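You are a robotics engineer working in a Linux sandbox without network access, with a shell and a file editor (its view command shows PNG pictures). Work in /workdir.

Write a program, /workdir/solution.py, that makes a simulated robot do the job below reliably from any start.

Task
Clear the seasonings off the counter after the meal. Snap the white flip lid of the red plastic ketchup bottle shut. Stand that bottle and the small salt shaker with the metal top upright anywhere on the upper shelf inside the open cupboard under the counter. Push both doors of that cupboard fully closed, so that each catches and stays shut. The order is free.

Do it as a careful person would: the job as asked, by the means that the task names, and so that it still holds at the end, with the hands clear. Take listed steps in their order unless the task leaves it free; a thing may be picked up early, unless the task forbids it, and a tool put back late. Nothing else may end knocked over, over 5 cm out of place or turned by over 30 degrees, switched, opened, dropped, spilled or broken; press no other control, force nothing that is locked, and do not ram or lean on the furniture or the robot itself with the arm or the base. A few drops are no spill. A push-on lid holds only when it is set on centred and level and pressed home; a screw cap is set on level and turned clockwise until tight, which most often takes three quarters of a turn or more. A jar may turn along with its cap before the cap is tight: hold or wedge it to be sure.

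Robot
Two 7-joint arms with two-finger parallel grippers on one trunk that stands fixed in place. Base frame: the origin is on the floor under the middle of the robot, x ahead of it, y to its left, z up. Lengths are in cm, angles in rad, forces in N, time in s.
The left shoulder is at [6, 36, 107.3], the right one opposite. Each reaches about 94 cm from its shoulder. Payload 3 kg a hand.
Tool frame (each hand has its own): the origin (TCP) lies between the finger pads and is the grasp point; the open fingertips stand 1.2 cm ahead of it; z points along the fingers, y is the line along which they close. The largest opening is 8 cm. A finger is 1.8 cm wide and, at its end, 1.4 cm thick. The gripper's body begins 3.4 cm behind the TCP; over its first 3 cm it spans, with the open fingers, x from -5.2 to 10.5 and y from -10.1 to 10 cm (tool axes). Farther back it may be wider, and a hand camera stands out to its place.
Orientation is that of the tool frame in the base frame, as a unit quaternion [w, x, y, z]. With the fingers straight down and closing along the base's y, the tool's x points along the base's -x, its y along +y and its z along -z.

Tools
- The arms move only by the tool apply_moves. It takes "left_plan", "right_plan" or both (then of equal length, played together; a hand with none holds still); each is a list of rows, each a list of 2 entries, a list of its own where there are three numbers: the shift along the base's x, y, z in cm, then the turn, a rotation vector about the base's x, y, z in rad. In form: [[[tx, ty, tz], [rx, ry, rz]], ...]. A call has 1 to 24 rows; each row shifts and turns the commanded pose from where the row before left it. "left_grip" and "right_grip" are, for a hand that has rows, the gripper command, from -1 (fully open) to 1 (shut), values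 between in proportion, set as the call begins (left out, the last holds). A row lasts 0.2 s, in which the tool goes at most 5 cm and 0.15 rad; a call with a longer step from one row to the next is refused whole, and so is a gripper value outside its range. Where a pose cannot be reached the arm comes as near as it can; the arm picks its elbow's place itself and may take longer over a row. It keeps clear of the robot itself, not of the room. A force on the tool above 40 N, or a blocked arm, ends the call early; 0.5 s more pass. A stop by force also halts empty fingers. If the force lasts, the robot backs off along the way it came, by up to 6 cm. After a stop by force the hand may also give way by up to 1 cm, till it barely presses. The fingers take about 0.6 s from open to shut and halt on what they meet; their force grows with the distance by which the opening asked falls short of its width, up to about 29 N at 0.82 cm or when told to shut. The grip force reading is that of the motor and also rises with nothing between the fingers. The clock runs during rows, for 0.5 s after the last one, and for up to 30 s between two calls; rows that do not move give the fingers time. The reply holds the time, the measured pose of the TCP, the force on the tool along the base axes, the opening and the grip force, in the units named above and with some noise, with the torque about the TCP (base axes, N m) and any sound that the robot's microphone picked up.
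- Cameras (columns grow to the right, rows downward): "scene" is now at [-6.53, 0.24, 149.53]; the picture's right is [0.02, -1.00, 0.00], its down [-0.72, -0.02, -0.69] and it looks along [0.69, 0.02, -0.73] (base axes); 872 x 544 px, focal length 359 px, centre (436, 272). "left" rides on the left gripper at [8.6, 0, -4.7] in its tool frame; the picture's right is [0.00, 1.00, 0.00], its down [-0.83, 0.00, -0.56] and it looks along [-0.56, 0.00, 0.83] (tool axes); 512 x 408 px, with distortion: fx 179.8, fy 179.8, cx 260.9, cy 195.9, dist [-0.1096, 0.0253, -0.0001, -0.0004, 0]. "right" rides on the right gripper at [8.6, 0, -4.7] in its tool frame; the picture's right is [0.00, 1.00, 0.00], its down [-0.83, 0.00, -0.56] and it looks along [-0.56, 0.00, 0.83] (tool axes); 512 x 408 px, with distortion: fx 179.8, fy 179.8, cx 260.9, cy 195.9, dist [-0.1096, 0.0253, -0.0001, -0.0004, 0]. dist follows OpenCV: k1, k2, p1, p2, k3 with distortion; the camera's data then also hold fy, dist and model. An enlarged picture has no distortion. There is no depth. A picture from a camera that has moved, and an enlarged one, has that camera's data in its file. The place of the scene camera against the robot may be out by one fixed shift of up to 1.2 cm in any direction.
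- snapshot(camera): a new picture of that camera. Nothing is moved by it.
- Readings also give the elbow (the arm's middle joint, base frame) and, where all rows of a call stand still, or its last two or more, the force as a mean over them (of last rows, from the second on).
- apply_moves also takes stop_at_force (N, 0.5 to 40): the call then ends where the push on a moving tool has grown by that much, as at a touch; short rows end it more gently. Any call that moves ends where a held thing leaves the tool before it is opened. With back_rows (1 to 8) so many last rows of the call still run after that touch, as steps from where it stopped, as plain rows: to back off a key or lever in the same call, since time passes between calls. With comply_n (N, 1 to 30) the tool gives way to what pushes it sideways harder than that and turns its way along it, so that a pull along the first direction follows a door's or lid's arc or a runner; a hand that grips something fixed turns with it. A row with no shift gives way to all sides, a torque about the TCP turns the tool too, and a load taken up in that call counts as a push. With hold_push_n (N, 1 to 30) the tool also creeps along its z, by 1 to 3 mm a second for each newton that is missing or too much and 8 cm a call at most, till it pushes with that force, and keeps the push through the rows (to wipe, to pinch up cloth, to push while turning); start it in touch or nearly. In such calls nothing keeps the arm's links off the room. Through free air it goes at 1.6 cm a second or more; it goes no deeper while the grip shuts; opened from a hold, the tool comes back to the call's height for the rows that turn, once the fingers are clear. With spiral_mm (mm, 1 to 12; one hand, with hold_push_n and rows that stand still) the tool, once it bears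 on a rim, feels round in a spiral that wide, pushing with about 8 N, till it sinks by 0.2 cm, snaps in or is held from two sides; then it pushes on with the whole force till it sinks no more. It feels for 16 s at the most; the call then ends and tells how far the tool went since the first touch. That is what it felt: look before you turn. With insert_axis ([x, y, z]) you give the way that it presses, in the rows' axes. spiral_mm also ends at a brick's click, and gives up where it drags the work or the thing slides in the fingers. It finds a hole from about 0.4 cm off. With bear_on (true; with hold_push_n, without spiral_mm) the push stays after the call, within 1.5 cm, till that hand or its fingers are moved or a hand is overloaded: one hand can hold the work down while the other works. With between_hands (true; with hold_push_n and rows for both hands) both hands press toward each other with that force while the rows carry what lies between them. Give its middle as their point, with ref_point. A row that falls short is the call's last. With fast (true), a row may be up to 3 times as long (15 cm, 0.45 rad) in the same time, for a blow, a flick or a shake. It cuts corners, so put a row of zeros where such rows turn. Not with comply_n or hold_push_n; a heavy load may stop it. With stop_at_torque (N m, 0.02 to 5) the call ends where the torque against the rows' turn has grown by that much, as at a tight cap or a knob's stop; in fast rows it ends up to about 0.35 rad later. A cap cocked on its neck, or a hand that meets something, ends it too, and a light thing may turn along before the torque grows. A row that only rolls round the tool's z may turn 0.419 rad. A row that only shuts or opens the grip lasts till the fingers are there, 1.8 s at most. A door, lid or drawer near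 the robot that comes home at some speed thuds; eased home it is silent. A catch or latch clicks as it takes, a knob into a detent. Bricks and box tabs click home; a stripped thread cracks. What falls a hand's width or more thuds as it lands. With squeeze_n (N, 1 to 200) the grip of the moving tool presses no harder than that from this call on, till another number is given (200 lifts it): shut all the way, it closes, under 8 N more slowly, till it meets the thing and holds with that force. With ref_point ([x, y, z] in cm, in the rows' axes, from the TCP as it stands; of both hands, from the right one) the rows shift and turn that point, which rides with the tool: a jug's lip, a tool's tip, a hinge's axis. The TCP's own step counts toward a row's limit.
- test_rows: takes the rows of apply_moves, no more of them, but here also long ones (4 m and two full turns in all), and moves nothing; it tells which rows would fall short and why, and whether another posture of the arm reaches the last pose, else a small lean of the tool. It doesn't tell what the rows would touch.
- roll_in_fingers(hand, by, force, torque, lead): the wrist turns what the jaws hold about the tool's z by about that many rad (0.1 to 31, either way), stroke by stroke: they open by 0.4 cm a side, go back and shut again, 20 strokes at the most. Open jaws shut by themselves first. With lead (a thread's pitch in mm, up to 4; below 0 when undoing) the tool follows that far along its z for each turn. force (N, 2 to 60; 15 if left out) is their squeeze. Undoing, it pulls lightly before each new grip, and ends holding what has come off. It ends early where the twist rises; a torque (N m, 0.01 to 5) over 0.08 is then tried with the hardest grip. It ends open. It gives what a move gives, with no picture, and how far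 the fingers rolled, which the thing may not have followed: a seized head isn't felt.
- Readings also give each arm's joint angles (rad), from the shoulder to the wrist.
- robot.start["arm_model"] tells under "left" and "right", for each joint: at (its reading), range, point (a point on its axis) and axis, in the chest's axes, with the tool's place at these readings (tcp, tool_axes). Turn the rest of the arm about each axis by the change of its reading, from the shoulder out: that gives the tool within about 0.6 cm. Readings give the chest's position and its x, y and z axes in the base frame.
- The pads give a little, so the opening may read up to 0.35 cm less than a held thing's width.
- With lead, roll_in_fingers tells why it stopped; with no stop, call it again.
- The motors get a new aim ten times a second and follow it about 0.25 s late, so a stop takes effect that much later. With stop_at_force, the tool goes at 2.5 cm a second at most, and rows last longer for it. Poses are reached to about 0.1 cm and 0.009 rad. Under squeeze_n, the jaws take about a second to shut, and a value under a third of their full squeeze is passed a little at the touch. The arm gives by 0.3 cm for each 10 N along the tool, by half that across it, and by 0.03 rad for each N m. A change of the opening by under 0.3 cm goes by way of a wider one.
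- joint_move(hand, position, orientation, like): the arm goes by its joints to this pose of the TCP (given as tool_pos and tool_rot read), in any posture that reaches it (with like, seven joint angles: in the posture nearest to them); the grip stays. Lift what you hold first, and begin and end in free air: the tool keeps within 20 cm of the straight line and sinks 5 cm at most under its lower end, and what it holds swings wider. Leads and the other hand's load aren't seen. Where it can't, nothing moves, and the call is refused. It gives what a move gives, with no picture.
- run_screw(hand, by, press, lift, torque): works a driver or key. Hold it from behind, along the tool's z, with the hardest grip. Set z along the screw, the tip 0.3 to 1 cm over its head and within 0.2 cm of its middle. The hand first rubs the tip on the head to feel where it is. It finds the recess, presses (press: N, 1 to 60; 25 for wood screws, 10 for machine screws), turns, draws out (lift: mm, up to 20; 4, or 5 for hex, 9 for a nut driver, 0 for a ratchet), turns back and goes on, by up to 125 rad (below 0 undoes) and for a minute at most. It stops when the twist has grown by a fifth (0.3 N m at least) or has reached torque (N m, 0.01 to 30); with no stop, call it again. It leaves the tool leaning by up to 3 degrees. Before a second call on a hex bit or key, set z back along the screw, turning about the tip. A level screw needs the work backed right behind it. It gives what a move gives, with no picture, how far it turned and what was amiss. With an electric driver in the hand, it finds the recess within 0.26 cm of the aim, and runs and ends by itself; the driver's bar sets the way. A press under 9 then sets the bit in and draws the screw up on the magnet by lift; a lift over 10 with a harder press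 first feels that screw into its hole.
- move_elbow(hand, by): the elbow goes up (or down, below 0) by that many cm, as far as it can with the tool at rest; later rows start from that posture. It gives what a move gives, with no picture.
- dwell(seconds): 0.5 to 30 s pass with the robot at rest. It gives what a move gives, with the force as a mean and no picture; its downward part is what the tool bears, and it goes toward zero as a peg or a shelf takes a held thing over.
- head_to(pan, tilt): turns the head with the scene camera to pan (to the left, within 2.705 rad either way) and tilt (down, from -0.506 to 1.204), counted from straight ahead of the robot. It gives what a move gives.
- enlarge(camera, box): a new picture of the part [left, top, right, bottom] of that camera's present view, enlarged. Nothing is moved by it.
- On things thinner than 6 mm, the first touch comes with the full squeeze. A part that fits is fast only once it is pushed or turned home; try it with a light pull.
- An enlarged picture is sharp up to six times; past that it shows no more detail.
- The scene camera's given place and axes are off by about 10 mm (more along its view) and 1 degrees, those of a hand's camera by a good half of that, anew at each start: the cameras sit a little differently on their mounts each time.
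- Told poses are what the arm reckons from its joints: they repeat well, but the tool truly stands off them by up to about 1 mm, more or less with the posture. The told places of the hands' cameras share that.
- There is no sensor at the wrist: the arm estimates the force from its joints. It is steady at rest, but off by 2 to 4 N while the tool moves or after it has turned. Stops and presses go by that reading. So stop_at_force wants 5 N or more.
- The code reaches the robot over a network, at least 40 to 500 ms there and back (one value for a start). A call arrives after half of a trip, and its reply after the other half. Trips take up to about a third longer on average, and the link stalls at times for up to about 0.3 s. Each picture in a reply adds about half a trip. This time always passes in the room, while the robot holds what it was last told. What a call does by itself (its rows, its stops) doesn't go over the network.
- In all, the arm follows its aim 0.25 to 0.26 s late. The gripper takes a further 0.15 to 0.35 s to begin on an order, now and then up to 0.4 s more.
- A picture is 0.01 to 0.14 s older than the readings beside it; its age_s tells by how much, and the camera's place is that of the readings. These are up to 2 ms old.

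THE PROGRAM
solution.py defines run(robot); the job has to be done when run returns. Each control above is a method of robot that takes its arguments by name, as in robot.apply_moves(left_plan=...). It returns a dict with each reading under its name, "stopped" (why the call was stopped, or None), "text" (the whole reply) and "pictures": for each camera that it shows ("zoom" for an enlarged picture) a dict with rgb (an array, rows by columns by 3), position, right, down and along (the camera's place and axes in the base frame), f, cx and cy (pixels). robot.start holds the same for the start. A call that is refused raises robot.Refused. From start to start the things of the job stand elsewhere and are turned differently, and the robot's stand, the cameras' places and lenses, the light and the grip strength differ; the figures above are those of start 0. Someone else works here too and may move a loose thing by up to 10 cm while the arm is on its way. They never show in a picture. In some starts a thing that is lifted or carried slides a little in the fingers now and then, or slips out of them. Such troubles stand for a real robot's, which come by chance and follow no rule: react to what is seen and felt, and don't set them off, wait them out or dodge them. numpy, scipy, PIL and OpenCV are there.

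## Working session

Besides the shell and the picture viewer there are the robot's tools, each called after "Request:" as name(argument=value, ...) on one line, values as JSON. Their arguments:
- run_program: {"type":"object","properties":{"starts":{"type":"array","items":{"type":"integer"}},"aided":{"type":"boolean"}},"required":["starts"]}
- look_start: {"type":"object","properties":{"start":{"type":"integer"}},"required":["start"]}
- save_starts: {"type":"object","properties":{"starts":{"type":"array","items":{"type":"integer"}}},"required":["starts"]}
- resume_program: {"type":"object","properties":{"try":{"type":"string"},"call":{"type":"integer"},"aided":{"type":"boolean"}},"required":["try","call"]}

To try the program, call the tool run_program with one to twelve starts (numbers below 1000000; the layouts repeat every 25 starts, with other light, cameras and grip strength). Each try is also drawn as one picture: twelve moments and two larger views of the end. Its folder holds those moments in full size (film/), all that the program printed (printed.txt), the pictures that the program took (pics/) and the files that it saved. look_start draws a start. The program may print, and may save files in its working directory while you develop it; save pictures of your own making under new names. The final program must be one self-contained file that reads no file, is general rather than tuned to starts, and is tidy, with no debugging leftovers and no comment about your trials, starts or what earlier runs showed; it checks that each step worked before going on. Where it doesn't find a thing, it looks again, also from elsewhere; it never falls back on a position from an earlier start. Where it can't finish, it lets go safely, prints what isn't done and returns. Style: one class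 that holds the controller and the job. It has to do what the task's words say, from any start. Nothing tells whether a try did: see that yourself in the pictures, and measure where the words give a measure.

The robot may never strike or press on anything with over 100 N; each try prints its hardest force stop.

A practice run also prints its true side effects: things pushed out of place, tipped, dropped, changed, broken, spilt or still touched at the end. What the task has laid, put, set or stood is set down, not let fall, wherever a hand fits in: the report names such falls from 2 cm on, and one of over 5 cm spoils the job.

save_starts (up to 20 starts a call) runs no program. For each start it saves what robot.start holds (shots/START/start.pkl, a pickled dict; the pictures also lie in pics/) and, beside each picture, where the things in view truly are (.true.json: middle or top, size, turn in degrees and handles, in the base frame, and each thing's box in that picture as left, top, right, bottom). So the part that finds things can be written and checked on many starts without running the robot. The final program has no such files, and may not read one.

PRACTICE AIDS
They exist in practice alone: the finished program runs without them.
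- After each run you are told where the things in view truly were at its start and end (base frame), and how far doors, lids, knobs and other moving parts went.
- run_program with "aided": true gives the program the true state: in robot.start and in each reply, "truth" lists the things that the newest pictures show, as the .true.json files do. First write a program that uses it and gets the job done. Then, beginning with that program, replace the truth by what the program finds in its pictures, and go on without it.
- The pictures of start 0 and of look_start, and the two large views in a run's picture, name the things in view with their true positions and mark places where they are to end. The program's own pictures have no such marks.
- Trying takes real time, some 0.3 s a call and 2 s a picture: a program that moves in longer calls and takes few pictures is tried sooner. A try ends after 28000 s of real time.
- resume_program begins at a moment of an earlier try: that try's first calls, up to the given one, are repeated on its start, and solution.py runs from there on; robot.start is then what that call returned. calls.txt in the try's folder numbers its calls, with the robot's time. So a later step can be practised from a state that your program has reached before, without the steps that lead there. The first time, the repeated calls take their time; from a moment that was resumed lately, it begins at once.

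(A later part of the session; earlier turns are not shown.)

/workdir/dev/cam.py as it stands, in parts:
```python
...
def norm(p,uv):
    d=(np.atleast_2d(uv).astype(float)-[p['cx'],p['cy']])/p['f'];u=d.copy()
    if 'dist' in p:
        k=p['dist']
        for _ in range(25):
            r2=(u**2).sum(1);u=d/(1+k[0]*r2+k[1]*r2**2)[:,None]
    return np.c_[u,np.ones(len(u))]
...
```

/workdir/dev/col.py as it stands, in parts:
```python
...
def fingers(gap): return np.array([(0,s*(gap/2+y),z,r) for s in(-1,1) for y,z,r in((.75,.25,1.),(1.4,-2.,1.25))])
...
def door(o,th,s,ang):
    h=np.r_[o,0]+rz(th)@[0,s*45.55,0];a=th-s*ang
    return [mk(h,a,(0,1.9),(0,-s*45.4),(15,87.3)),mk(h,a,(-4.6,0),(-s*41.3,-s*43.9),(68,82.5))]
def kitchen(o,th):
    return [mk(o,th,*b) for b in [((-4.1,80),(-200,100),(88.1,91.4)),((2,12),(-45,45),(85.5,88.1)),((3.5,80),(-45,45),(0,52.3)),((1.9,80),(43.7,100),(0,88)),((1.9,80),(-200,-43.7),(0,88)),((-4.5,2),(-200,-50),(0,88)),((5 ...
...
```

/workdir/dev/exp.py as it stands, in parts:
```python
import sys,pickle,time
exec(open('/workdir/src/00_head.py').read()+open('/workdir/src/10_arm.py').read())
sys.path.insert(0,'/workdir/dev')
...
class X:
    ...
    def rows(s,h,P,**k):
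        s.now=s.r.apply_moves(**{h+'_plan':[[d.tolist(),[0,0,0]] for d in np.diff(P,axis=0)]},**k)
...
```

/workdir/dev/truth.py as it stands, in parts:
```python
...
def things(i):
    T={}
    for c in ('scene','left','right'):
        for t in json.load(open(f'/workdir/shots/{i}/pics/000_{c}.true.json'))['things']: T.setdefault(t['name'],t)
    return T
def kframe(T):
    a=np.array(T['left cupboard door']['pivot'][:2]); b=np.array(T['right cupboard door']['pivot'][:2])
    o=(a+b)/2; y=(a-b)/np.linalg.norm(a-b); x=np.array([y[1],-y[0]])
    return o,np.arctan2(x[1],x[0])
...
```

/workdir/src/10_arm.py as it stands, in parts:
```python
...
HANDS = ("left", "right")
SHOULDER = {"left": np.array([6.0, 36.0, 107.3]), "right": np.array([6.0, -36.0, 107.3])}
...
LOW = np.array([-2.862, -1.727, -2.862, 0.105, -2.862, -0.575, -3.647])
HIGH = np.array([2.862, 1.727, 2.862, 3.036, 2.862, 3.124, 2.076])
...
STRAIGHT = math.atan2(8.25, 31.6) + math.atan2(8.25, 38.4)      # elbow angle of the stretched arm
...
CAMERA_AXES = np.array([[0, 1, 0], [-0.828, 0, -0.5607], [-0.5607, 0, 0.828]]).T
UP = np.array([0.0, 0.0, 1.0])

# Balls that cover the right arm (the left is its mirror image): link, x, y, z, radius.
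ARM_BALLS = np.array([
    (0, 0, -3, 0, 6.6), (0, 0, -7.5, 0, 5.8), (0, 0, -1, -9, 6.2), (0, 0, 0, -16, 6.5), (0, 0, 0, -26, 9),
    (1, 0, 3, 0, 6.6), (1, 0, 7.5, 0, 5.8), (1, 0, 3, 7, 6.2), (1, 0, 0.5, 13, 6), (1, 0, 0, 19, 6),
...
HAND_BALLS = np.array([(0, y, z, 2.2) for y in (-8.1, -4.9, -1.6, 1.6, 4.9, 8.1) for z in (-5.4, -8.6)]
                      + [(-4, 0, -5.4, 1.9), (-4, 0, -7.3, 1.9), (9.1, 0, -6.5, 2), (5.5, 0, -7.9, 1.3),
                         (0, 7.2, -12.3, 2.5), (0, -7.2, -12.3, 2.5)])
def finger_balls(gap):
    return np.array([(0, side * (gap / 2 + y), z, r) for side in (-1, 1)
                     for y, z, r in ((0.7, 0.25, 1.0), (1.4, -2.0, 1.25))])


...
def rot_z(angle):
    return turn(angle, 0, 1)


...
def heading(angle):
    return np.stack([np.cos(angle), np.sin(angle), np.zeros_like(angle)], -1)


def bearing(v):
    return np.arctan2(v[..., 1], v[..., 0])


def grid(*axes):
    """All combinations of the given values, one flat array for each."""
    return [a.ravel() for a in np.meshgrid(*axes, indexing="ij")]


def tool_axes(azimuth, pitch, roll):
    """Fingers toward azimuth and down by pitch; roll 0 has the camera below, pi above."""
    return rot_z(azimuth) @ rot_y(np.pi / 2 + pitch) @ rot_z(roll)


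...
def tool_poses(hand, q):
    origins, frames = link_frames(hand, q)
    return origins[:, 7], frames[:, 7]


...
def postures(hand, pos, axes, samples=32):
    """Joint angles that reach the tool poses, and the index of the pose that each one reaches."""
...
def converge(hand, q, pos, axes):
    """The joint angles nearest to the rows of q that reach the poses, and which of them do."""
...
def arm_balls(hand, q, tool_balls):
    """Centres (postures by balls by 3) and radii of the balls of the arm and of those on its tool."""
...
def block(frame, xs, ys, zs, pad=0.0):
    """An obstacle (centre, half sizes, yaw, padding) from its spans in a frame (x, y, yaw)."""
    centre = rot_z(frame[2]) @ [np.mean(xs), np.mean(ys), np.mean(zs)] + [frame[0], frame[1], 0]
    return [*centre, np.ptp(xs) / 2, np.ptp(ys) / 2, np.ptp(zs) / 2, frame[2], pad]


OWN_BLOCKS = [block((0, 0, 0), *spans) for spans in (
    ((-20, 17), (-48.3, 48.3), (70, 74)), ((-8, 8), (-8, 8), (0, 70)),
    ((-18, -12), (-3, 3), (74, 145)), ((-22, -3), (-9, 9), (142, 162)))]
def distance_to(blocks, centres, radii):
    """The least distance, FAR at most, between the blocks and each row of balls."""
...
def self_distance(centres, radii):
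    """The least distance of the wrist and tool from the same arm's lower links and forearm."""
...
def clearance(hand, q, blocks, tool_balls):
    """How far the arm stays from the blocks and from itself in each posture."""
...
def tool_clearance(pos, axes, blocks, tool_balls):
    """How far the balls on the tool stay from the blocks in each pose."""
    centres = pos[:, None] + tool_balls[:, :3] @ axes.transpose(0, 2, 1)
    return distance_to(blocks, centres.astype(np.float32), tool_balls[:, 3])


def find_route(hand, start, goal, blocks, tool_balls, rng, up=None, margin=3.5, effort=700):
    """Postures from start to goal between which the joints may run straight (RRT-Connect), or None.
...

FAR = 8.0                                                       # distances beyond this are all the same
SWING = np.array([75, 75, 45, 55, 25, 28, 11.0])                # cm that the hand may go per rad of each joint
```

View /workdir/dev/o.png

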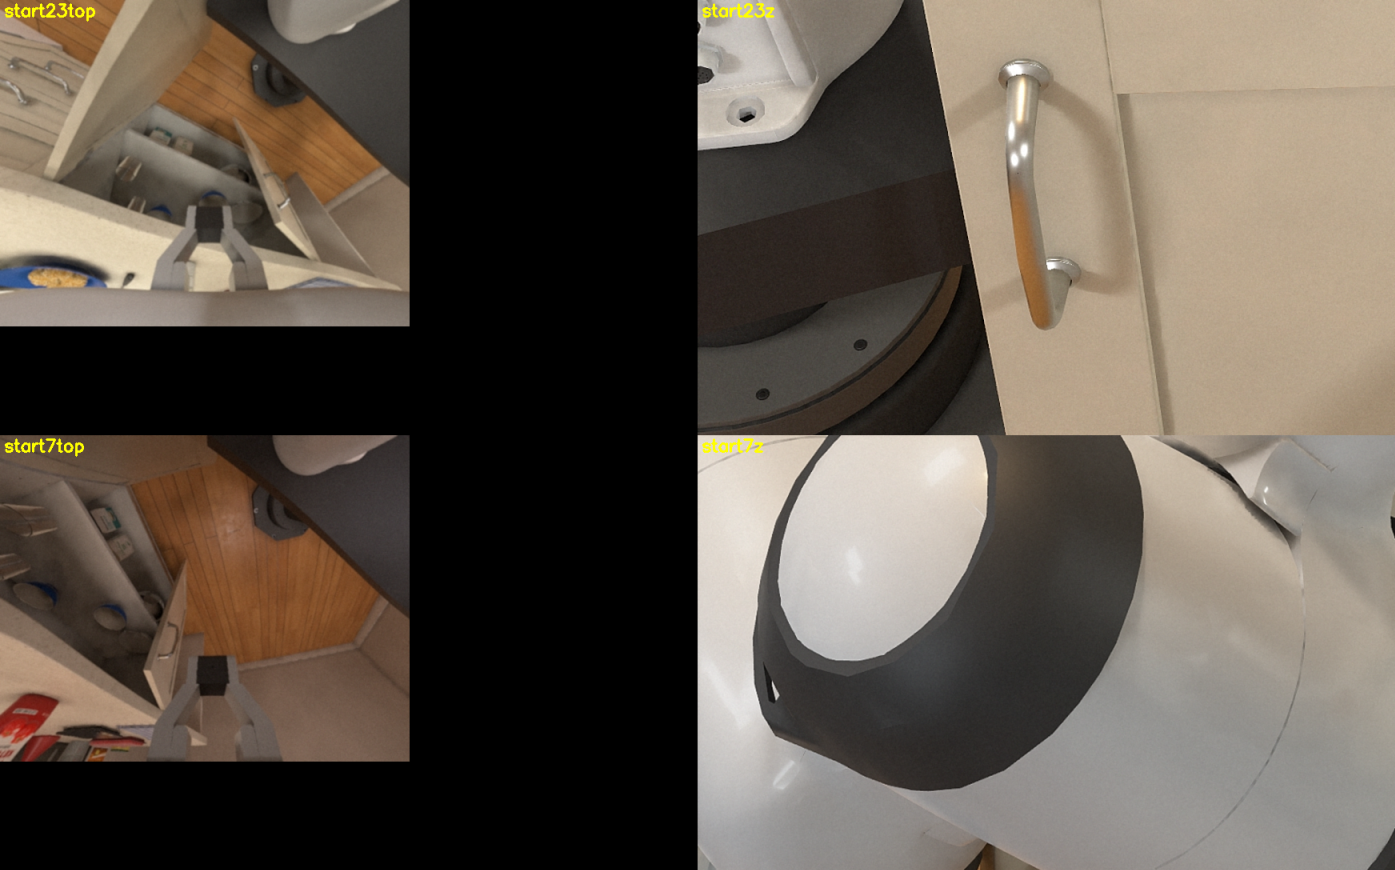

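```bash
cd /workdir; cat > src/00_head.py <<'EOF'
import math
from types import SimpleNamespace

import cv2
import numpy as np
from scipy import ndimage
from scipy.optimize import least_squares
from scipy.spatial.transform import Rotation

EOF
python3 - <<'EOF'
s=open('src/10_arm.py').read()
s=s.replace("((-20, 17), (-48.3, 48.3), (70, 74))","((-20, 16.9), (-49, 49), (70, 74))")
tail=s[s.index("\n\nFAR = 8.0"):]
s=s.replace(tail,"")
s=s.replace("UP = np.array([0.0, 0.0, 1.0])\n","""UP = np.array([0.0, 0.0, 1.0])
SWING = np.array([75, 75, 45, 55, 25, 28, 11.0])                # cm that the hand may go per rad of each joint
FAR = 8.0                                                       # distances beyond this are all the same
ROOMY, TIGHT = 4.0, 1.0                                         # clearance that is ample, and the least allowed
""")
s+='''

def strain(q):
    """How near the postures are to a joint's stop or to the stretched arm, from 0 (far) to 1."""
    spare = np.minimum(np.minimum(q - LOW, HIGH - q).min(-1) / 0.4, (q[..., 3] - STRAIGHT) / 0.5)
    return 1 - np.minimum(spare, 1)


def strokes(hand, pos, axes, scenes, key, bonus=0.0, keep=500):
    """Ways to lead the tool through rows of poses (candidates by steps), best first.

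    scenes holds the blocks and the balls on the tool for each step; key is the step that is hardest to reach.
    Gives the candidates' indices, the postures (ways by steps by 7), the clearances and the merits."""
    bonus = np.broadcast_to(bonus, len(pos))
    index = np.flatnonzero(np.linalg.norm(pos - SHOULDER[hand], axis=2).max(1) < 94.5)
    room = np.full(len(pos), ROOMY)
    for step, scene in enumerate(scenes):
        room[index] = np.minimum(room[index], tool_clearance(pos[index, step], axes[index, step], *scene))
        index = index[room[index] > TIGHT]
    q, reached = postures(hand, pos[index, key], axes[index, key], 20)
    index = index[reached]
    room = np.minimum(room[index], clearance(hand, q, *scenes[key]))
    order = np.argsort(-(room - strain(q) + bonus[index]))
    order = order[room[order] > TIGHT]
    seen, rank = {}, np.zeros(len(order))
    for n, i in enumerate(index[order]):
        rank[n] = seen[i] = seen.get(i, -1) + 1
    order = order[np.argsort(np.arange(len(order)) * (1 + rank), kind="stable")[:keep]]
    index, room, way = index[order], room[order], np.repeat(q[order, None], len(scenes), 1)
    for step in [*range(key + 1, len(scenes)), *range(key - 1, -1, -1)]:
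        if len(index):
            before = way[:, step + (1 if step < key else -1)]
            q, good = converge(hand, before, pos[index, step], axes[index, step])
            good &= np.abs(q - before).max(1) < 0.7
            way[:, step], room = q, np.minimum(room, clearance(hand, q, *scenes[step]))
            good &= room > TIGHT
            index, room, way = index[good], room[good], way[good]
    merit = room - strain(way).max(1) + bonus[index]
    order = np.argsort(-merit)
    return SimpleNamespace(index=index[order], q=way[order], room=room[order], merit=merit[order])
'''
open('src/10_arm.py','w').write(s)
EOF
cat > src/20_kitchen.py <<'EOF'


# ------------------------------------------------------------------ the kitchen and the things
# Kitchen frame: on the floor midway between the cupboard's hinges, x into the cupboard, y to the left.
COUNTER, COUNTER_EDGE, SHELF, SHELF_EDGE, INSIDE = 91.4, -4.1, 52.3, 3.5, 43.7
HINGE, DOOR_WIDTH, DOOR_THICK, DOOR_FOOT, DOOR_TOP = 45.55, 45.4, 1.9, 15.0, 87.3
DOORS = {"left door": 1, "right door": -1}
FURNITURE = (((COUNTER_EDGE, 80), (-200, 100), (88.1, COUNTER)), ((2, 12), (-45, 45), (85.5, 88.1)),
             ((SHELF_EDGE, 80), (-45, 45), (0, SHELF)), ((2, 80), (INSIDE, 100), (0, 88)),
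             ((2, 80), (-200, -INSIDE), (0, 88)), ((-4.5, 2), (-200, -50), (0, 88)),
             ((52, 80), (-200, 100), (COUNTER, 220)), ((35, 80), (-200, 100), (145, 220)),
             ((-200, 80), (110, 130), (0, 220)))

# For each thing: where the pads take it, what they measure there, and balls (height, radius) that cover it.
THINGS = {
    "bottle": SimpleNamespace(height=20.6, radius=4.1, grip_at=18.6, gaps=(3.0, 4.8),
                              pitches=np.radians([5, 15, 25, 35, 45]),
                              balls=((4.1, 4.3), (8, 4.3), (12, 4.3), (16, 2.8))),
    "shaker": SimpleNamespace(height=8.8, radius=2.1, grip_at=6.6, gaps=(2.8, 4.6),
                              pitches=np.radians([25, 33, 41, 49, 57, 65]),
                              balls=((2, 2.3), (5, 2.3)))}
CAP_RADIUS, LID_PIVOT, LID_THICK, LID_OPEN = 2.05, 19.7, 0.9, math.radians(100)
OPEN_HAND = np.vstack([HAND_BALLS, finger_balls(8.0)])
SHUT_HAND = np.vstack([HAND_BALLS, finger_balls(0.0)])
# Points round the shut fingers from their tips backward; the first four are the corners of the tips.
FINGER_POINTS = np.array([(0.9 * x, (1.4 + max(0.0, 0.4 - z) / 2) * y, z) for z in np.arange(1.2, -3, -0.3)
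                          for x, y in ((1, 1), (1, -1), (-1, 1), (-1, -1), (1, 0), (-1, 0), (0, 1), (0, -1))])


def placed(frame, points):
    """Points given in a frame (x, y, yaw), in the base frame."""
    return np.asarray(points, float) @ rot_z(frame[2]).T + [frame[0], frame[1], 0]


def within(frame, points):
    """Points given in the base frame, in a frame (x, y, yaw)."""
    return (np.asarray(points, float) - [frame[0], frame[1], 0]) @ rot_z(frame[2])


def door_frame(kitchen, side, angle):
    """The frame on a door's hinge whose x is the way that the door is pushed shut."""
    return (*placed(kitchen, [0, side * HINGE, 0])[:2], kitchen[2] - side * angle)


def door_blocks(kitchen, side, angle, pad=0.0):
    frame = door_frame(kitchen, side, angle)
    return [block(frame, (0, DOOR_THICK), (0, -side * DOOR_WIDTH), (DOOR_FOOT, DOOR_TOP), pad),
            block(frame, (-4.6, 0), (-side * 41.3, -side * 43.9), (68, 82.5), pad)]


def thing_blocks(name, foot, yaw=None, lid=0.0):
    """Blocks that cover a standing thing; a bottle's yaw is the bearing of its lid's hinge."""
    def post(radius, low, high, frame=(foot[0], foot[1], 0)):
        return [block((frame[0], frame[1], turned), (-0.7 * radius, 0.7 * radius), (-0.7 * radius, 0.7 * radius),
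                      (foot[2] + low, foot[2] + high - 0.2 * radius), 0.2 * radius) for turned in (0, np.pi / 4)]

    if name == "shaker":
        return post(2.1, 0, 6.5) + post(1.7, 6.5, 8.8)
    blocks = post(CAP_RADIUS, 15, 20.6)
    if yaw is None:
        return blocks + post(4.1, 0, 15.5) + (post(4.0, 19, 24) if lid else [])
    frame = (foot[0], foot[1], yaw)
    blocks.append(block(frame, (-1, 1), (-2.6, 2.6), (foot[2], foot[2] + 14), 1.5))
    return blocks + ([block(frame, (2.2, 3.0), (-1.4, 1.4), (foot[2] + 20, foot[2] + 23.3), 0.6)] if lid else [])


def loaded_hand(name, axes):
    """The balls of a hand that holds the thing upright when its tool has these axes."""
    kind = THINGS[name]
    load = [(*(axes[2] * (height - kind.grip_at)), radius) for height, radius in kind.balls]
    return np.vstack([HAND_BALLS, finger_balls(4.0), load])


def leading_point(axes, toward):
    """The place on the shut fingers' tips, from the TCP, that leads when they move in a direction."""
    corners = FINGER_POINTS[:4] @ axes.transpose(0, 2, 1)
    ahead = corners @ toward
    weight = np.exp((ahead - ahead.max(1, keepdims=True)) / 0.3)
    point = (corners * weight[..., None]).sum(1) / weight.sum(1, keepdims=True)
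    return point + np.outer(ahead.max(1) - point @ toward, toward)


def on_lid(foot, yaw, angle, axes, off=0.0, reach=2.6):
    """TCP places at which the shut fingers stand off the back of the lid when it is open by angle."""
    back = heading(np.float64(yaw))
    along, out = UP * math.sin(angle) - back * math.cos(angle), back * math.sin(angle) + UP * math.cos(angle)
    tcp = along * reach - leading_point(axes, -out)
    points = tcp[:, None] + FINGER_POINTS @ axes.transpose(0, 2, 1)
    beyond = np.hypot(points @ along - 2.0, points @ np.cross(along, out)) - CAP_RADIUS
    sunk = (-(points @ out) - 3 * np.maximum(beyond, 0)).max(1)
    return foot + back * 2.0 + UP * LID_PIVOT + tcp + np.outer(sunk + LID_THICK + off, out)


def on_door(kitchen, side, angle, radius, height, axes, inner, off=0.0):
    """TCP places at which the shut fingers' tips stand off a door's outer or inner face."""
    frame = door_frame(kitchen, side, angle)
    toward = heading(np.float64(frame[2])) * (-1 if inner else 1)
    spot = placed(frame, np.stack([np.full(len(radius), DOOR_THICK if inner else 0), -side * radius, height], 1))
    return spot - leading_point(axes, toward) - toward * off
EOF
cat > src/40_job.py <<'EOF'


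# ------------------------------------------------------------------ the job
class Job:
    """The controller and the job. A step that goes wrong raises RuntimeError and is tried anew."""

    def __init__(self, robot):
        self.robot, self.now = robot, robot.start
        self.rng = np.random.default_rng(0)
        self.kitchen = None
        self.door = {}                  # door: how far it is open
        self.where = {}                 # thing: its foot, and for the bottle its yaw and lid
        self.clutter = []               # blocks for whatever else is on the counter and the shelf
        self.spots = {}                 # level: free places on it, and how far each is from the clutter
        self.load = dict.fromkeys(HANDS)
        self.parked = set()
        self.done = set()
        self.clicked = False

    # ---------------------------------------------------------- readings and plain moves
    def joints(self, hand):
        return np.array(self.now[hand + "_joint angles"])

    def pose(self, hand):
        axes = Rotation.from_quat(np.roll(self.now[hand + "_tool_rot"], -1)).as_matrix()
        return np.array(self.now[hand + "_tool_pos"]), axes

    def gap(self, hand):
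        return self.now[hand + "_finger_gap"]

    def command(self, control, **arguments):
        self.now = getattr(self.robot, control)(**arguments)
        self.clicked |= "click" in str(self.now.get("heard"))
        return self.now["stopped"]

    def grip(self, hand, shut):
        if (self.gap(hand) > 0.2) if shut else (self.gap(hand) < 7.8):
            self.command("apply_moves", **{hand + "_plan": [[[0, 0, 0], [0, 0, 0]]], hand + "_grip": 1 if shut else -1})

    def lead(self, hand, poses, pace=1.5, **options):
        """Leads the tool straight from pose to pose, by pace cm a row. Tells whether something stopped it."""
        rows, (pos, axes) = [], self.pose(hand)
        for next_pos, next_axes in poses:
            shift, twist = next_pos - pos, Rotation.from_matrix(next_axes @ axes.T).as_rotvec()
            count = int(max(np.linalg.norm(shift) / pace, np.linalg.norm(twist) / 0.06)) + 1
            rows += [[(shift / count).tolist(), (twist / count).tolist()]] * count
            pos, axes = next_pos, next_axes
        self.parked.discard(hand)
        for first in range(0, len(rows), 24):
            if self.command("apply_moves", **{hand + "_plan": rows[first:first + 24]}, **options):
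                return True
        return False

    def slide(self, hand, poses, pace=1.5):
        """Leads the tool through free air, and checks that it arrives."""
        if self.lead(hand, poses, pace) or np.linalg.norm(self.pose(hand)[0] - poses[-1][0]) > 0.8:
            raise RuntimeError(f"the {hand} hand did not arrive ({self.now['stopped']})")

    def swing_arm(self, hand, q, splits=2):
        pos, axes = tool_poses(hand, q)
        try:
            stopped = self.command("joint_move", hand=hand, position=pos[0].tolist(), like=q.tolist(),
                                   orientation=np.roll(Rotation.from_matrix(axes[0]).as_quat(), 1).tolist())
        except self.robot.Refused as refusal:
            if not splits:
                raise RuntimeError(f"the {hand} arm refused a move ({refusal})") from None
            self.swing_arm(hand, (self.joints(hand) + q) / 2, splits - 1)
            self.swing_arm(hand, q, splits - 1)
        else:
            if stopped:
                raise RuntimeError(f"the {hand} arm was stopped ({stopped})")

    def follow(self, hand, route):
        self.parked.discard(hand)
        for a, b in zip(route, route[1:]):
            for q in np.linspace(a, b, int(np.abs(b - a).max() / 1.0) + 2)[1:]:
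                self.swing_arm(hand, q)
                if self.load[hand]:
                    self.check_hold(hand)

    # ---------------------------------------------------------- planning
    def blocks(self, hand=None, without=(), door=None):
        """All that an arm has to keep clear of; with no hand named, the other arm is left out."""
        blocks = OWN_BLOCKS + [block(self.kitchen, *spans) for spans in FURNITURE] + self.clutter
        for name, angle in {**self.door, **(door or {})}.items():
            if name not in without:
                blocks = blocks + door_blocks(self.kitchen, DOORS[name], angle)
        for name, thing in self.where.items():
            if name not in without:
                blocks = blocks + thing_blocks(name, thing.foot, thing.yaw, thing.lid)
        if hand:
            other = HANDS[1 - HANDS.index(hand)]
            centres, radii = arm_balls(other, self.joints(other), OPEN_HAND)
            blocks = blocks + [[*centre, 0, 0, 0, 0, radius + 2] for centre, radius in zip(centres[0], radii)]
        return blocks

    def hand_balls(self, hand):
        if self.load[hand]:
            return self.load[hand].balls
        return np.vstack([HAND_BALLS, finger_balls(self.gap(hand))])

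    def go_to_any(self, hand, goals, merits):
        """Takes the arm to the best of the goal postures that a route leads to, and tells which that is."""
        start, load = self.joints(hand), self.load[hand]
        worth = merits - 0.25 * np.linalg.norm(goals - start, axis=1)
        blocks = self.blocks(hand)
        for _ in range(min(6, len(goals))):
            best = int(np.argmax(worth))
            route = find_route(hand, start, goals[best], blocks, self.hand_balls(hand), self.rng, load and load.up)
            if route:
                self.follow(hand, route)
                return best
            worth = worth - 1.5 * (np.linalg.norm(goals - goals[best], axis=1) < 0.8)
            worth[best] = -np.inf
        raise RuntimeError(f"no route for the {hand} arm")

    def park(self, hand):
        """Folds an arm up, away from the work."""
        if hand in self.parked:
            return
        q1, q2, q4 = grid(np.linspace(-1.6, 1.6, 17), [-0.7, -0.4], [1.6, 2.0])
        q = np.stack([q1, q2, 0 * q1, q4, 0 * q1, np.full(len(q1), 1.5), np.zeros(len(q1))], 1)
        tool = tool_poses(hand, q)[0]
        away = np.linalg.norm(tool - placed(self.kitchen, [-10, 0, 110]), axis=1)
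        apart = np.linalg.norm(tool - SHOULDER[HANDS[1 - HANDS.index(hand)]], axis=1)
        room = np.minimum(clearance(hand, q, self.blocks(hand), OPEN_HAND), 6)
        self.go_to_any(hand, q, room + np.minimum(away, 75) / 8 + np.minimum(apart, 80) / 8)
        self.parked.add(hand)

    def take_turn(self, hand):
        """Makes room for a hand that is to work."""
        self.park(HANDS[1 - HANDS.index(hand)])

    def begin_stroke(self, pos, axes, scenes, key, bonus, what, hands=HANDS, shut=True):
        """Takes the better hand to the start of its best stroke. Gives the hand and the stroke's index."""
        ways = {hand: strokes(hand, pos, axes, scenes, key, bonus) for hand in hands}
        merit = {hand: way.merit[0] - 0.5 * (hand in self.parked) for hand, way in ways.items() if len(way.merit)}
        if not merit:
            raise RuntimeError(f"no hand can {what}")
        hand = max(merit, key=merit.get)
        self.take_turn(hand)
        self.grip(hand, shut)
        return hand, ways[hand].index[self.go_to_any(hand, ways[hand].q[:, 0], ways[hand].merit)]

    # ---------------------------------------------------------- the lid
    def lid_path(self, axes):
        """The TCP's way down behind the lid, round with it and onto the cap."""
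        bottle = self.where["bottle"]
        foot, yaw, angle = bottle.foot, bottle.yaw, bottle.lid
        behind = on_lid(foot, yaw, angle, axes, off=1.1)
        arc = [on_lid(foot, yaw, a, axes) for a in np.linspace(angle, min(angle, 0.35), 7)]
        return np.stack([behind + 5 * UP, behind, *arc, on_lid(foot, yaw, 0, axes, reach=2.3)], 1)

    def lid_strokes(self):
        bottle = self.where["bottle"]
        azimuth, pitch, roll = grid(np.radians(np.arange(0, 360, 12)), np.radians([25, 35, 45, 55, 65, 75]), [0, np.pi])
        axes = tool_axes(azimuth, pitch, roll)
        pos = self.lid_path(axes)
        own = thing_blocks("bottle", bottle.foot, bottle.yaw)
        clear = np.min([tool_clearance(pos[:, step], axes, own, HAND_BALLS) for step in (1, 4, 9)], 0) > 1.0
        hooked = np.maximum(axes[:, :, 2] @ heading(np.float64(bottle.yaw)), 0)
        bonus = -2.5 * hooked - np.abs(pitch - 0.8) * (1 - hooked)
        scene = self.blocks(without=["bottle"]), SHUT_HAND
        steps = [0, 1, 4, 9]
        return pos[clear][:, steps], np.repeat(axes[clear, None], 4, 1), [scene] * 4, 1, bonus[clear]

    def shut_lid(self):
        self.inspect("bottle")
        if not self.where["bottle"].lid:
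            return
        pos, axes, *rest = self.lid_strokes()
        hand, best = self.begin_stroke(pos, axes, *rest, "reach the lid")
        self.confirm(hand, "bottle")
        axes = axes[best, 0]
        path = [(p, axes) for p in self.lid_path(axes[None])[0]]
        try:
            self.slide(hand, path[:2])
            self.slide(hand, path[2:-1], 0.4)
            self.clicked = False
            self.lead(hand, [(np.r_[path[-1][0][:2], path[-1][0][2] + 0.5], axes), (path[-1][0] - 1.0 * UP, axes)],
                      0.2, stop_at_force=15)
        finally:
            self.lead(hand, [(self.pose(hand)[0] + 5 * UP, axes)])
        self.where["bottle"].lid = 0.0
        if not self.clicked:
            raise RuntimeError("the lid did not click")

    # ---------------------------------------------------------- the doors
    def door_strokes(self, name, goal):
        """Candidates for swinging a door to the goal angle with the tips of the shut fingers."""
        side, start, inner = DOORS[name], self.door[name], goal > self.door[name]
        if inner:
            radius, height, slant, pitch, roll = grid(
                [32, 38, 42.5], [84.5], np.radians(np.arange(-90, 91, 30)), np.radians([40, 60, 75, 90]),
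                np.radians([0, 90, 180, 270]))
        else:
            radius, height, slant, pitch, roll = grid(
                [18, 26, 34], [84, 76, 66], np.radians([-50, -25, 0, 25, 50]), np.radians([15, 35, 55, 70]),
                np.radians([0, 90, 180, 270]))
        angles = np.r_[start, start, np.linspace(start, goal, int(abs(goal - start) / 0.16) + 2)[1:], goal]
        off = np.zeros(len(angles))
        off[[0, -1]] = 2.5 if inner else 4.0
        blocks, pos, axes, scenes = self.blocks(without=[name]), [], [], []
        balls = np.vstack([HAND_BALLS, finger_balls(0.0)[1::2] - [0, 0, 0, 1.5]])
        for angle, stand_off in zip(angles, off):
            facing = self.kitchen[2] - side * (angle + (start + goal) / 2) / 2 + np.pi * inner
            axes.append(tool_axes(facing + slant, pitch, roll))
            pos.append(on_door(self.kitchen, side, angle, radius, height, axes[-1], inner, stand_off))
            scenes.append((blocks + door_blocks(self.kitchen, side, angle), balls))
        if inner:
            pos, axes, scenes = ([pos[0] + 6 * UP, *pos, pos[-1] + 6 * UP], [axes[0], *axes, axes[-1]],
                                 [scenes[0], *scenes, scenes[-1]])
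        bonus = radius / 40 - 0.5 * np.abs(slant)
        return np.stack(pos, 1), np.stack(axes, 1), scenes, len(pos) // 2, bonus

    def swing_door(self, name, goal):
        """Swings a door to the goal angle; at 0 it is pressed home."""
        inner = goal > self.door[name]
        pos, axes, *rest = self.door_strokes(name, goal)
        hand, best = self.begin_stroke(pos, axes, *rest, f"swing the {name}")
        path = list(zip(pos[best], axes[best]))
        ends = 2 if inner else 1
        self.clicked = False
        if inner:
            self.slide(hand, path[1:2])
        stroke = path[ends:-ends]
        if goal == 0:
            stroke.append((stroke[-1][0] + 2.0 * heading(np.float64(self.kitchen[2])), stroke[-1][1]))
        stopped = self.lead(hand, stroke, 0.5 if goal == 0 else 1.0, stop_at_force=14)
        here, facing = self.pose(hand)
        short = np.linalg.norm(here - path[-ends - 1][0])
        if short < 2.0:
            self.door[name] = goal
            self.slide(hand, path[-ends:])
        else:
            toward = heading(np.float64(door_frame(self.kitchen, DOORS[name], self.door[name])[2]))
            tip = here + leading_point(facing[None], -toward if inner else toward)[0]
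            x, y, _ = within(self.kitchen, tip)
            self.door[name] = math.atan2(-x, HINGE - DOORS[name] * y) + inner * DOOR_THICK / 38
            toward = heading(np.float64(door_frame(self.kitchen, DOORS[name], self.door[name])[2]))
            self.lead(hand, [(here + toward * (2 if inner else -3), facing)]
                      + [(here + 2 * toward + 6 * UP, facing)] * inner)
            raise RuntimeError(f"the {name} is blocked at {math.degrees(self.door[name]):.0f} degrees")
        if goal == 0 and not (stopped and self.clicked):
            raise RuntimeError(f"the {name} did not click into its catch")

    def shut_door(self, name):
        while self.door[name] > 0.6:
            self.swing_door(name, max(self.door[name] - 0.62, 0.4))
        self.swing_door(name, 0.0)

    def widest(self, name):
        """How far a door can open before it nears the robot's body."""
        angles = np.arange(self.door[name], np.pi / 2, 0.02)
        for angle in angles:
            edge = placed(door_frame(self.kitchen, DOORS[name], angle),
                          [[0, -DOORS[name] * DOOR_WIDTH, 72], [-4.6, -DOORS[name] * 43, 72], [0, -DOORS[name] * 38, 72]])
            if distance_to(OWN_BLOCKS, edge[None], np.zeros(3))[0] < 3:
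                return angle
        return max(np.pi / 2, self.door[name])

    # ---------------------------------------------------------- carrying
    def grasps(self, hand, name, without=()):
        """Ways to reach for a thing, take it and lift it."""
        kind, thing = THINGS[name], self.where[name]
        azimuth, pitch, roll = grid(bearing(thing.foot - SHOULDER[hand]) + np.radians(np.arange(-100, 101, 10)),
                                    kind.pitches, [0, np.pi])
        axes = tool_axes(azimuth, pitch, roll)
        at = np.tile(thing.foot + kind.grip_at * UP, (len(axes), 1))
        clear = tool_clearance(at, axes, thing_blocks(name, thing.foot, thing.yaw), HAND_BALLS) > 0
        pos = np.stack([at - 8 * axes[:, :, 2], at - 4 * axes[:, :, 2], at, at + 4 * UP], 1)[clear]
        scene = self.blocks(without=[name, *without]), OPEN_HAND
        ways = strokes(hand, pos, np.repeat(axes[clear, None], 4, 1), [scene] * 4, 2, keep=900)
        ways.pos, ways.axes = pos[ways.index], axes[clear][ways.index]
        ways.style = np.round(pitch + 10 * roll, 3)[clear][ways.index]
        return ways

    def settings(self, hand, name, level, styles=None, door=None):
        """Ways to bring a thing to a free place on a level, set it down and leave it."""
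        kind = THINGS[name]
        feet, space = self.spots[level]
        for other, thing in self.where.items():
            if other != name and abs(thing.foot[2] - level) < 5:
                space = np.minimum(space, np.linalg.norm(feet - thing.foot, axis=1) - THINGS[other].radius)
        inset = within(self.kitchen, feet)[:, 0] - (SHELF_EDGE if level == SHELF else COUNTER_EDGE)
        good = (space > kind.radius + 2) & (inset > kind.radius + 0.8)
        feet, ease = feet[good], np.minimum(space[good] - kind.radius - 6, 0) / 4 + np.minimum(inset[good] - 7, 0) / 5
        blocks, found = self.blocks(without=[name], door=door), []
        for pitch, roll in zip(*grid(kind.pitches, [0, np.pi])):
            style = np.round(pitch + 10 * roll, 3)
            if styles is not None and style not in styles:
                continue
            spot, azimuth = grid(np.arange(len(feet)), self.kitchen[2] + np.radians(np.arange(-60, 61, 12)))
            axes = tool_axes(azimuth, np.full(len(spot), pitch), np.full(len(spot), roll))
            at = feet[spot] + kind.grip_at * UP
            entry = at + 4 * UP - 10 * heading(azimuth) * (level == SHELF)
            pos = np.stack([entry, at + 4 * UP, at, at - 4 * axes[:, :, 2], at - 8 * axes[:, :, 2]], 1)
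            loaded = blocks, loaded_hand(name, tool_axes(0.0, pitch, roll))
            ways = strokes(hand, pos, np.repeat(axes[:, None], 5, 1), [loaded] * 2 + [(blocks, OPEN_HAND)] * 3, 2,
                           ease[spot], keep=250)
            found.append((ways.q, ways.merit, pos[ways.index], axes[ways.index], feet[spot[ways.index]],
                          np.full(len(ways.q), style)))
        if not found:
            return None
        return SimpleNamespace(**dict(zip(("q", "merit", "pos", "axes", "foot", "style"), map(np.concatenate, zip(*found)))))

    def transfers(self, name, level, without=(), door=None, hands=HANDS):
        """For each hand that can, its grasps and its settings, each setting rated with its best grasp."""
        found = {}
        for hand in hands:
            grasps = self.grasps(hand, name, without)
            settings = self.settings(hand, name, level, set(grasps.style), door)
            if settings and len(settings.q):
                best = {style: grasps.merit[grasps.style == style].max() for style in set(grasps.style)}
                grasp = np.array([best[style] for style in settings.style])
                settings.worth = np.minimum(settings.merit, grasp) + 0.2 * np.maximum(settings.merit, grasp)
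                found[hand] = SimpleNamespace(grasps=grasps, settings=settings)
        return found
EOF
cat > dev/sim.py <<'EOF'
"""offline planner harness"""
import sys,glob,pickle,time
sys.path.insert(0,'/workdir/dev')
exec(''.join(open(f).read() for f in sorted(glob.glob('/workdir/src/*.py'))))
from truth import kframe,things
np.set_printoptions(precision=2,suppress=True,linewidth=200)
def true_world(j,T):
    o,th=kframe(T);j.kitchen=(o[0],o[1],th);j.door={'left door':np.radians(T['left cupboard door']['now']),'right door':np.radians(T['right cupboard door']['now'])}
    B=T['tomato ketchup bottle'];S=T['salt shaker']
    j.where={'bottle':SimpleNamespace(foot=np.r_[B['centre'][:2],91.4],yaw=np.radians(B['yaw']+90),lid=LID_OPEN),'shaker':SimpleNamespace(foot=np.r_[S['centre'][:2],91.4],yaw=None,lid=0.)}
    things_=[(17,-36.8,3.8,61.4),(16.5,5.7,7,58.8),(17.6,28.5,10,56)]
    j.clutter=[block(j.kitchen,(x-r*.6,x+r*.6),(y-r*.6,y+r*.6),(52,t-r*.4),r*.4) for x,y,r,t in things_]+[block(j.kitchen,*b) for b in (((2,23),(36,66),(91,92.5)),((24,48),(35,80),(91,95)),((24,60),(-23,-15),(91,94)),((25,52),(-120,-24),(91,95)))]
    x,y=grid([7.5,9.5,12],np.arange(-36,37,4.));P=placed(j.kitchen,np.c_[x,y,0*x+SHELF])
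    j.spots={SHELF:(P,np.min([np.hypot(x-a,y-b)-r for a,b,r,_ in things_]+[INSIDE-abs(y)],0))}
    x,y=grid([4.,11,18],np.arange(-28,29,8.));j.spots[COUNTER]=(placed(j.kitchen,np.c_[x,y,0*x+COUNTER]),np.full(len(x),9.))
def offline(i):
    s=pickle.load(open(f'/workdir/shots/{i}/start.pkl','rb'));j=Job(SimpleNamespace(start=s));true_world(j,things(i));return j
EOF
cat > dev/p1.py <<'EOF'
exec(open('/workdir/dev/sim.py').read())
m=lambda w:'%5.1f'%w.merit[0] if len(w.merit) else '    -'
for i in map(int,sys.argv[1:]):
    j=offline(i);t=time.time();line=f'{i:2d} lid'
    c=j.lid_strokes()
    for h in HANDS: line+=m(strokes(h,*c))
    j.where['bottle'].lid=0.
    w=j.widest('left door');line+=' wide %3.0f'%np.degrees(w)
    c=j.door_strokes('left door',min(w,np.radians(55)))
    for h in HANDS: line+=m(strokes(h,*c))
    line+=' | R';
    for a,b in((1.57,.95),(.95,.4),(.4,0)):
        j.door['right door']=a;c=j.door_strokes('right door',b);line+=''.join(m(strokes(h,*c)) for h in HANDS)+','
    j.door['right door']=0;line+=' | L'
    for a,b in((min(w,1.),.4),(.4,0)):
        j.door['left door']=a;c=j.door_strokes('left door',b);line+=''.join(m(strokes(h,*c)) for h in HANDS)+','
    j.door={'left door':np.radians(20),'right door':np.pi/2};t1=time.time()
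    for n in THINGS:
        f=j.transfers(n,SHELF);line+=' | '+n[0]+''.join('%5.1f'%f[h].settings.worth.max() if h in f else '    -' for h in HANDS)
    print(line,' %.0f %.0f s'%(t1-t,time.time()-t1),flush=True)
EOF
export OMP_NUM_THREADS=1 OPENBLAS_NUM_THREADS=1; (python3 dev/p1.py $(seq 0 12) > /tmp/a.txt 2>&1 &  python3 dev/p1.py $(seq 13 24) > /tmp/b.txt 2>&1; wait); cat /tmp/a.txt /tmp/b.txt
```

```text
 0 lid  2.7  3.8 wide  90    -    - | R  1.7  3.9,  4.1  3.4,  4.0  3.9, | L  4.0    -,  3.6    -, | b  1.7  2.2 | s  2.0    -  1 1 s
 1 lid  4.0    - wide  50    -    - | R    -  2.9,    -  4.1,    -  4.2, | L  2.5  4.2,  2.4  2.2, | b    -    - | s    -    -  1 0 s
 2 lid  3.2  4.0 wide  66    -    - | R    -  4.0,    -  4.1,    -  3.8, | L  3.7  3.7,  4.0  3.5, | b    -  1.6 | s    -  3.4  1 1 s
 3 lid    -    - wide  90    -    - | R  2.2  3.9,  4.1  3.3,  4.0  4.1, | L  4.0    -,  3.8    -, | b  2.3    - | s    -    -  1 0 s
 4 lid  4.0    - wide  59    -    - | R    -  2.2,    -  4.1,    -  4.2, | L  1.7  4.0,  3.8  3.7, | b    -    - | s    -    -  0 0 s
 5 lid  4.0  4.0 wide  66    -    - | R    -  4.0,    -  4.1,    -  3.8, | L  3.7  3.7,  4.0  3.5, | b    -  1.6 | s    -  3.4  1 1 s
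 6 lid  3.5  3.8 wide  90    -    - | R    -  3.9,  3.4  3.5,  3.7  4.1, | L  4.0    -,  3.6    -, | b  1.7  2.3 | s  3.2    -  1 1 s
 7 lid    -  2.7 wide  90    -    - | R    -  3.9,    -  3.8,    -  3.7, | L    -  2.9,    -  3.7, | b    -  1.9 | s    -  3.8  0 1 s
 8 lid  3.5  1.9 wide  90    -    - | R    -  4.0,    -  4.1,    -  3.8, | L  3.3  4.0,  4.0  4.0, | b    -  1.7 | s    -  3.7  1 1 s
 9 lid  4.0    - wide  42    -    - | R  2.2  3.4,  4.1  3.2,  4.0    -, | L  4.2    -,  3.8    -, | b  2.3    - | s  3.8    -  1 1 s
10 lid  4.0  4.0 wide  90    -    - | R  2.2  3.9,  4.1  3.3,  4.0  4.1, | L  4.0    -,  3.8    -, | b  2.3  2.2 | s  3.6  2.2  1 1 s
11 lid  4.0    - wide  59    -    - | R    -  2.1,    -  4.1,    -  4.2, | L  2.4  4.0,  3.9  3.6, | b    -    - | s    -    -  0 0 s
12 lid  4.0    - wide  90    -    - | R  3.2  3.9,  4.1  3.0,  4.2  4.0, | L  4.0    -,  4.0    -, | b  2.3    - | s  3.7    -  1 1 s
13 lid  4.0    - wide  90    -    - | R  1.7  3.9,  4.1  3.4,  4.0  3.9, | L  4.0    -,  3.6    -, | b  1.7    - | s  2.0    -  1 0 s
14 lid  4.0    - wide  50    -    - | R    -  2.9,    -  4.1,    -  4.2, | L  2.5  4.2,  2.4  2.2, | b    -    - | s    -    -  1 0 s
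15 lid  4.0    - wide  66    -    - | R    -  4.0,    -  4.1,    -  3.8, | L  3.7  3.7,  4.0  3.5, | b    -    - | s    -  3.4  1 1 s
16 lid  4.0    - wide  34    -    - | R    -    -,  3.4    -,  4.0    -, | L    -    -,    -    -, | b  1.9    - | s  4.0    -  0 1 s
17 lid  4.0    - wide  50    -    - | R    -  2.9,  1.3  4.1,  2.1  4.0, | L  1.4  4.2,  2.4  2.1, | b    -    - | s    -    -  1 0 s
18 lid  4.0    - wide  33    -    - | R  2.9  4.0,  4.1  4.0,  4.2    -, | L  4.2    -,  4.0    -, | b  2.3    - | s  3.8    -  1 1 s
19 lid  4.0  4.0 wide  59    -    - | R    -  1.7,    -  4.1,    -  4.2, | L  3.5  4.0,  3.3  2.4, | b    -  1.5 | s    -    -  1 0 s
20 lid    -  3.2 wide  90    -    - | R    -  4.0,    -  4.1,    -  4.0, | L  2.9  4.0,  4.0  4.1, | b    -  1.7 | s    -  3.6  1 1 s
21 lid  4.0  3.2 wide  90    -    - | R  3.2  3.9,  4.1  3.0,  4.2  4.0, | L  4.0    -,  4.0    -, | b  2.3  1.0 | s  3.9  0.8  1 1 s
22 lid  4.0    - wide  42    -    - | R  2.2  3.4,  4.1  3.2,  4.0    -, | L  4.2    -,  3.8    -, | b  2.3    - | s  3.8    -  1 1 s
23 lid  4.0  4.0 wide  52    -    - | R    -  4.0,    -  3.9,    -  3.8, | L  2.6  4.2,  4.0  3.4, | b    -  1.5 | s    -  2.5  1 1 s
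24 lid  4.0  3.3 wide  90    -    - | R    -  4.0,  1.1  4.1,    -  3.3, | L  3.7  3.3,  3.6  2.4, | b    -  1.9 | s    -  3.2  1 0 s
```

```bash
cd /workdir; cat > dev/p2.py <<'EOF'
exec(open('/workdir/dev/sim.py').read())
j=offline(3);b=j.where['bottle'];az=bearing(b.foot-SHOULDER['left'])
for p in (25,35,45,55):
    R=tool_axes(az,np.radians(p),0.)[None];P=j.lid_path(R)[0]
    own=thing_blocks('bottle',b.foot,b.yaw)
    print(p,np.linalg.norm((P-SHOULDER['left'])[:,:2],axis=1),P[:,2]-91.4,[round(float(tool_clearance(P[s][None],R,own,HAND_BALLS)[0]),1) for s in (1,4,9)],[len(postures('left',P[s][None],R,n)[0]) for s in (0,1) for n in (20,200)])
j=offline(10);j.where['bottle'].lid=0
g=j.grasps('left','bottle');print(g.merit[:3],g.room[:3],g.style[:3]);s=j.settings('left','bottle',SHELF)
for st in sorted(set(s.style)):
    k=np.argmax(np.where(s.style==st,s.merit,-9));print(st,s.merit[k],within(j.kitchen,s.foot[k]),strain(s.q[k]),s.q[k,2])
j=offline(1);pos,axes,sc,key,bonus=j.door_strokes('left door',np.radians(50))
print([ (tool_clearance(pos[:,s],axes[:,s],*sc[s])>1).sum() for s in range(len(sc))],len(pos))
EOF
python3 dev/p2.py
```

```text
25 [91.79 91.79 90.7  88.95 87.05 85.75 84.7  83.85 83.3  83.13] [27.23 22.23 22.42 23.74 24.2  24.2  23.91 23.35 22.77 21.92] [-1.9, 2.5, 3.1] [5, 52, 5, 62]
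35 [91.28 91.28 90.19 88.25 86.86 85.7  84.72 84.   83.54 83.36] [27.65 22.65 22.85 23.85 24.18 24.14 23.8  23.32 22.87 22.03] [-0.7, 3.5, 3.4] [2, 37, 5, 46]
45 [90.32 90.32 89.24 87.86 86.72 85.73 84.83 84.26 83.79 83.61] [28.   23.   23.19 23.89 24.13 24.07 23.73 23.38 22.93 22.08] [0.8, 4.5, 3.7] [0, 0, 2, 33]
55 [89.98 89.98 88.9  87.71 86.75 85.76 85.07 84.52 84.05 83.84] [28.15 23.15 23.34 23.89 24.08 23.95 23.73 23.4  22.95 22.1 ] [2.2, 5.4, 4.0] [0, 0, 0, 0]
[4. 4. 4.] [4. 4. 4.] [ 0.79  0.79 31.68]
0.087 1.478781032562256 [  9.5 -16.   52.3] [0. 0. 0. 0. 0.] [ 0.83  1.25 -0.38  1.44 -2.32  0.9  -3.21]
[np.int64(170), np.int64(2), np.int64(9), np.int64(64), np.int64(132), np.int64(160), np.int64(157), np.int64(246), np.int64(323)] 336
```

```bash
cd /workdir; cat > dev/p2.py <<'EOF'
exec(open('/workdir/dev/sim.py').read())
def why(j,h,q,B,balls):
    c,r=arm_balls(h,q,balls);D=np.array([[distance_to([b],c[:,k:k+1],r[k:k+1])[0] for k in range(5,len(r))] for b in B]);b,k=np.unravel_index(D.argmin(),D.shape)
    return f'{D.min():.1f}(blk{b},ball{k+5}) self {self_distance(c,r)[0]:.1f}'
j=offline(10);j.where['bottle'].lid=0;B=j.blocks(without=['bottle']);h='left'
for p in (5,15,25):
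  for az in (-24,-12,0,12):
    R=tool_axes(np.radians(az),np.radians(p),0.);at=placed(j.kitchen,[8.5,-16,SHELF+18.6]);balls=loaded_hand('bottle',R)
    o=''
    for P in (at+4*UP-10*heading(np.radians(az)),at+4*UP):
        q,_=postures(h,P[None],R[None],40)
        if not len(q): o+=' none';continue
        c=clearance(h,q,B,balls);o+=' | '+why(j,h,q[c.argmax()],B,balls)
    print(p,az,o)
EOF
python3 dev/p2.py
```

```text
5 -24  | 2.7(blk20,ball28) self 14.8 | 1.0(blk4,ball23) self 14.4
5 -12  | 4.4(blk20,ball46) self 15.6 | 1.2(blk4,ball23) self 16.0
5 0  | 5.2(blk6,ball52) self 11.3 | 2.7(blk4,ball25) self 11.7
5 12  | 5.1(blk6,ball52) self 10.4 | 2.9(blk4,ball25) self 11.0
15 -24  none none
15 -12  | 4.5(blk20,ball46) self 15.5 | -0.7(blk4,ball23) self 14.6
15 0  | 5.2(blk6,ball52) self 12.6 | 0.1(blk4,ball25) self 11.3
15 12  | 5.1(blk6,ball52) self 11.4 | 0.3(blk4,ball25) self 10.9
25 -24  none none
25 -12  | 4.9(blk4,ball43) self 14.6 | -3.2(blk4,ball24) self 14.3
25 0  | 5.0(blk4,ball43) self 12.4 | 2.0(blk5,ball43) self 11.5
25 12  | 4.9(blk4,ball43) self 10.6 | 1.8(blk4,ball25) self 10.8
```

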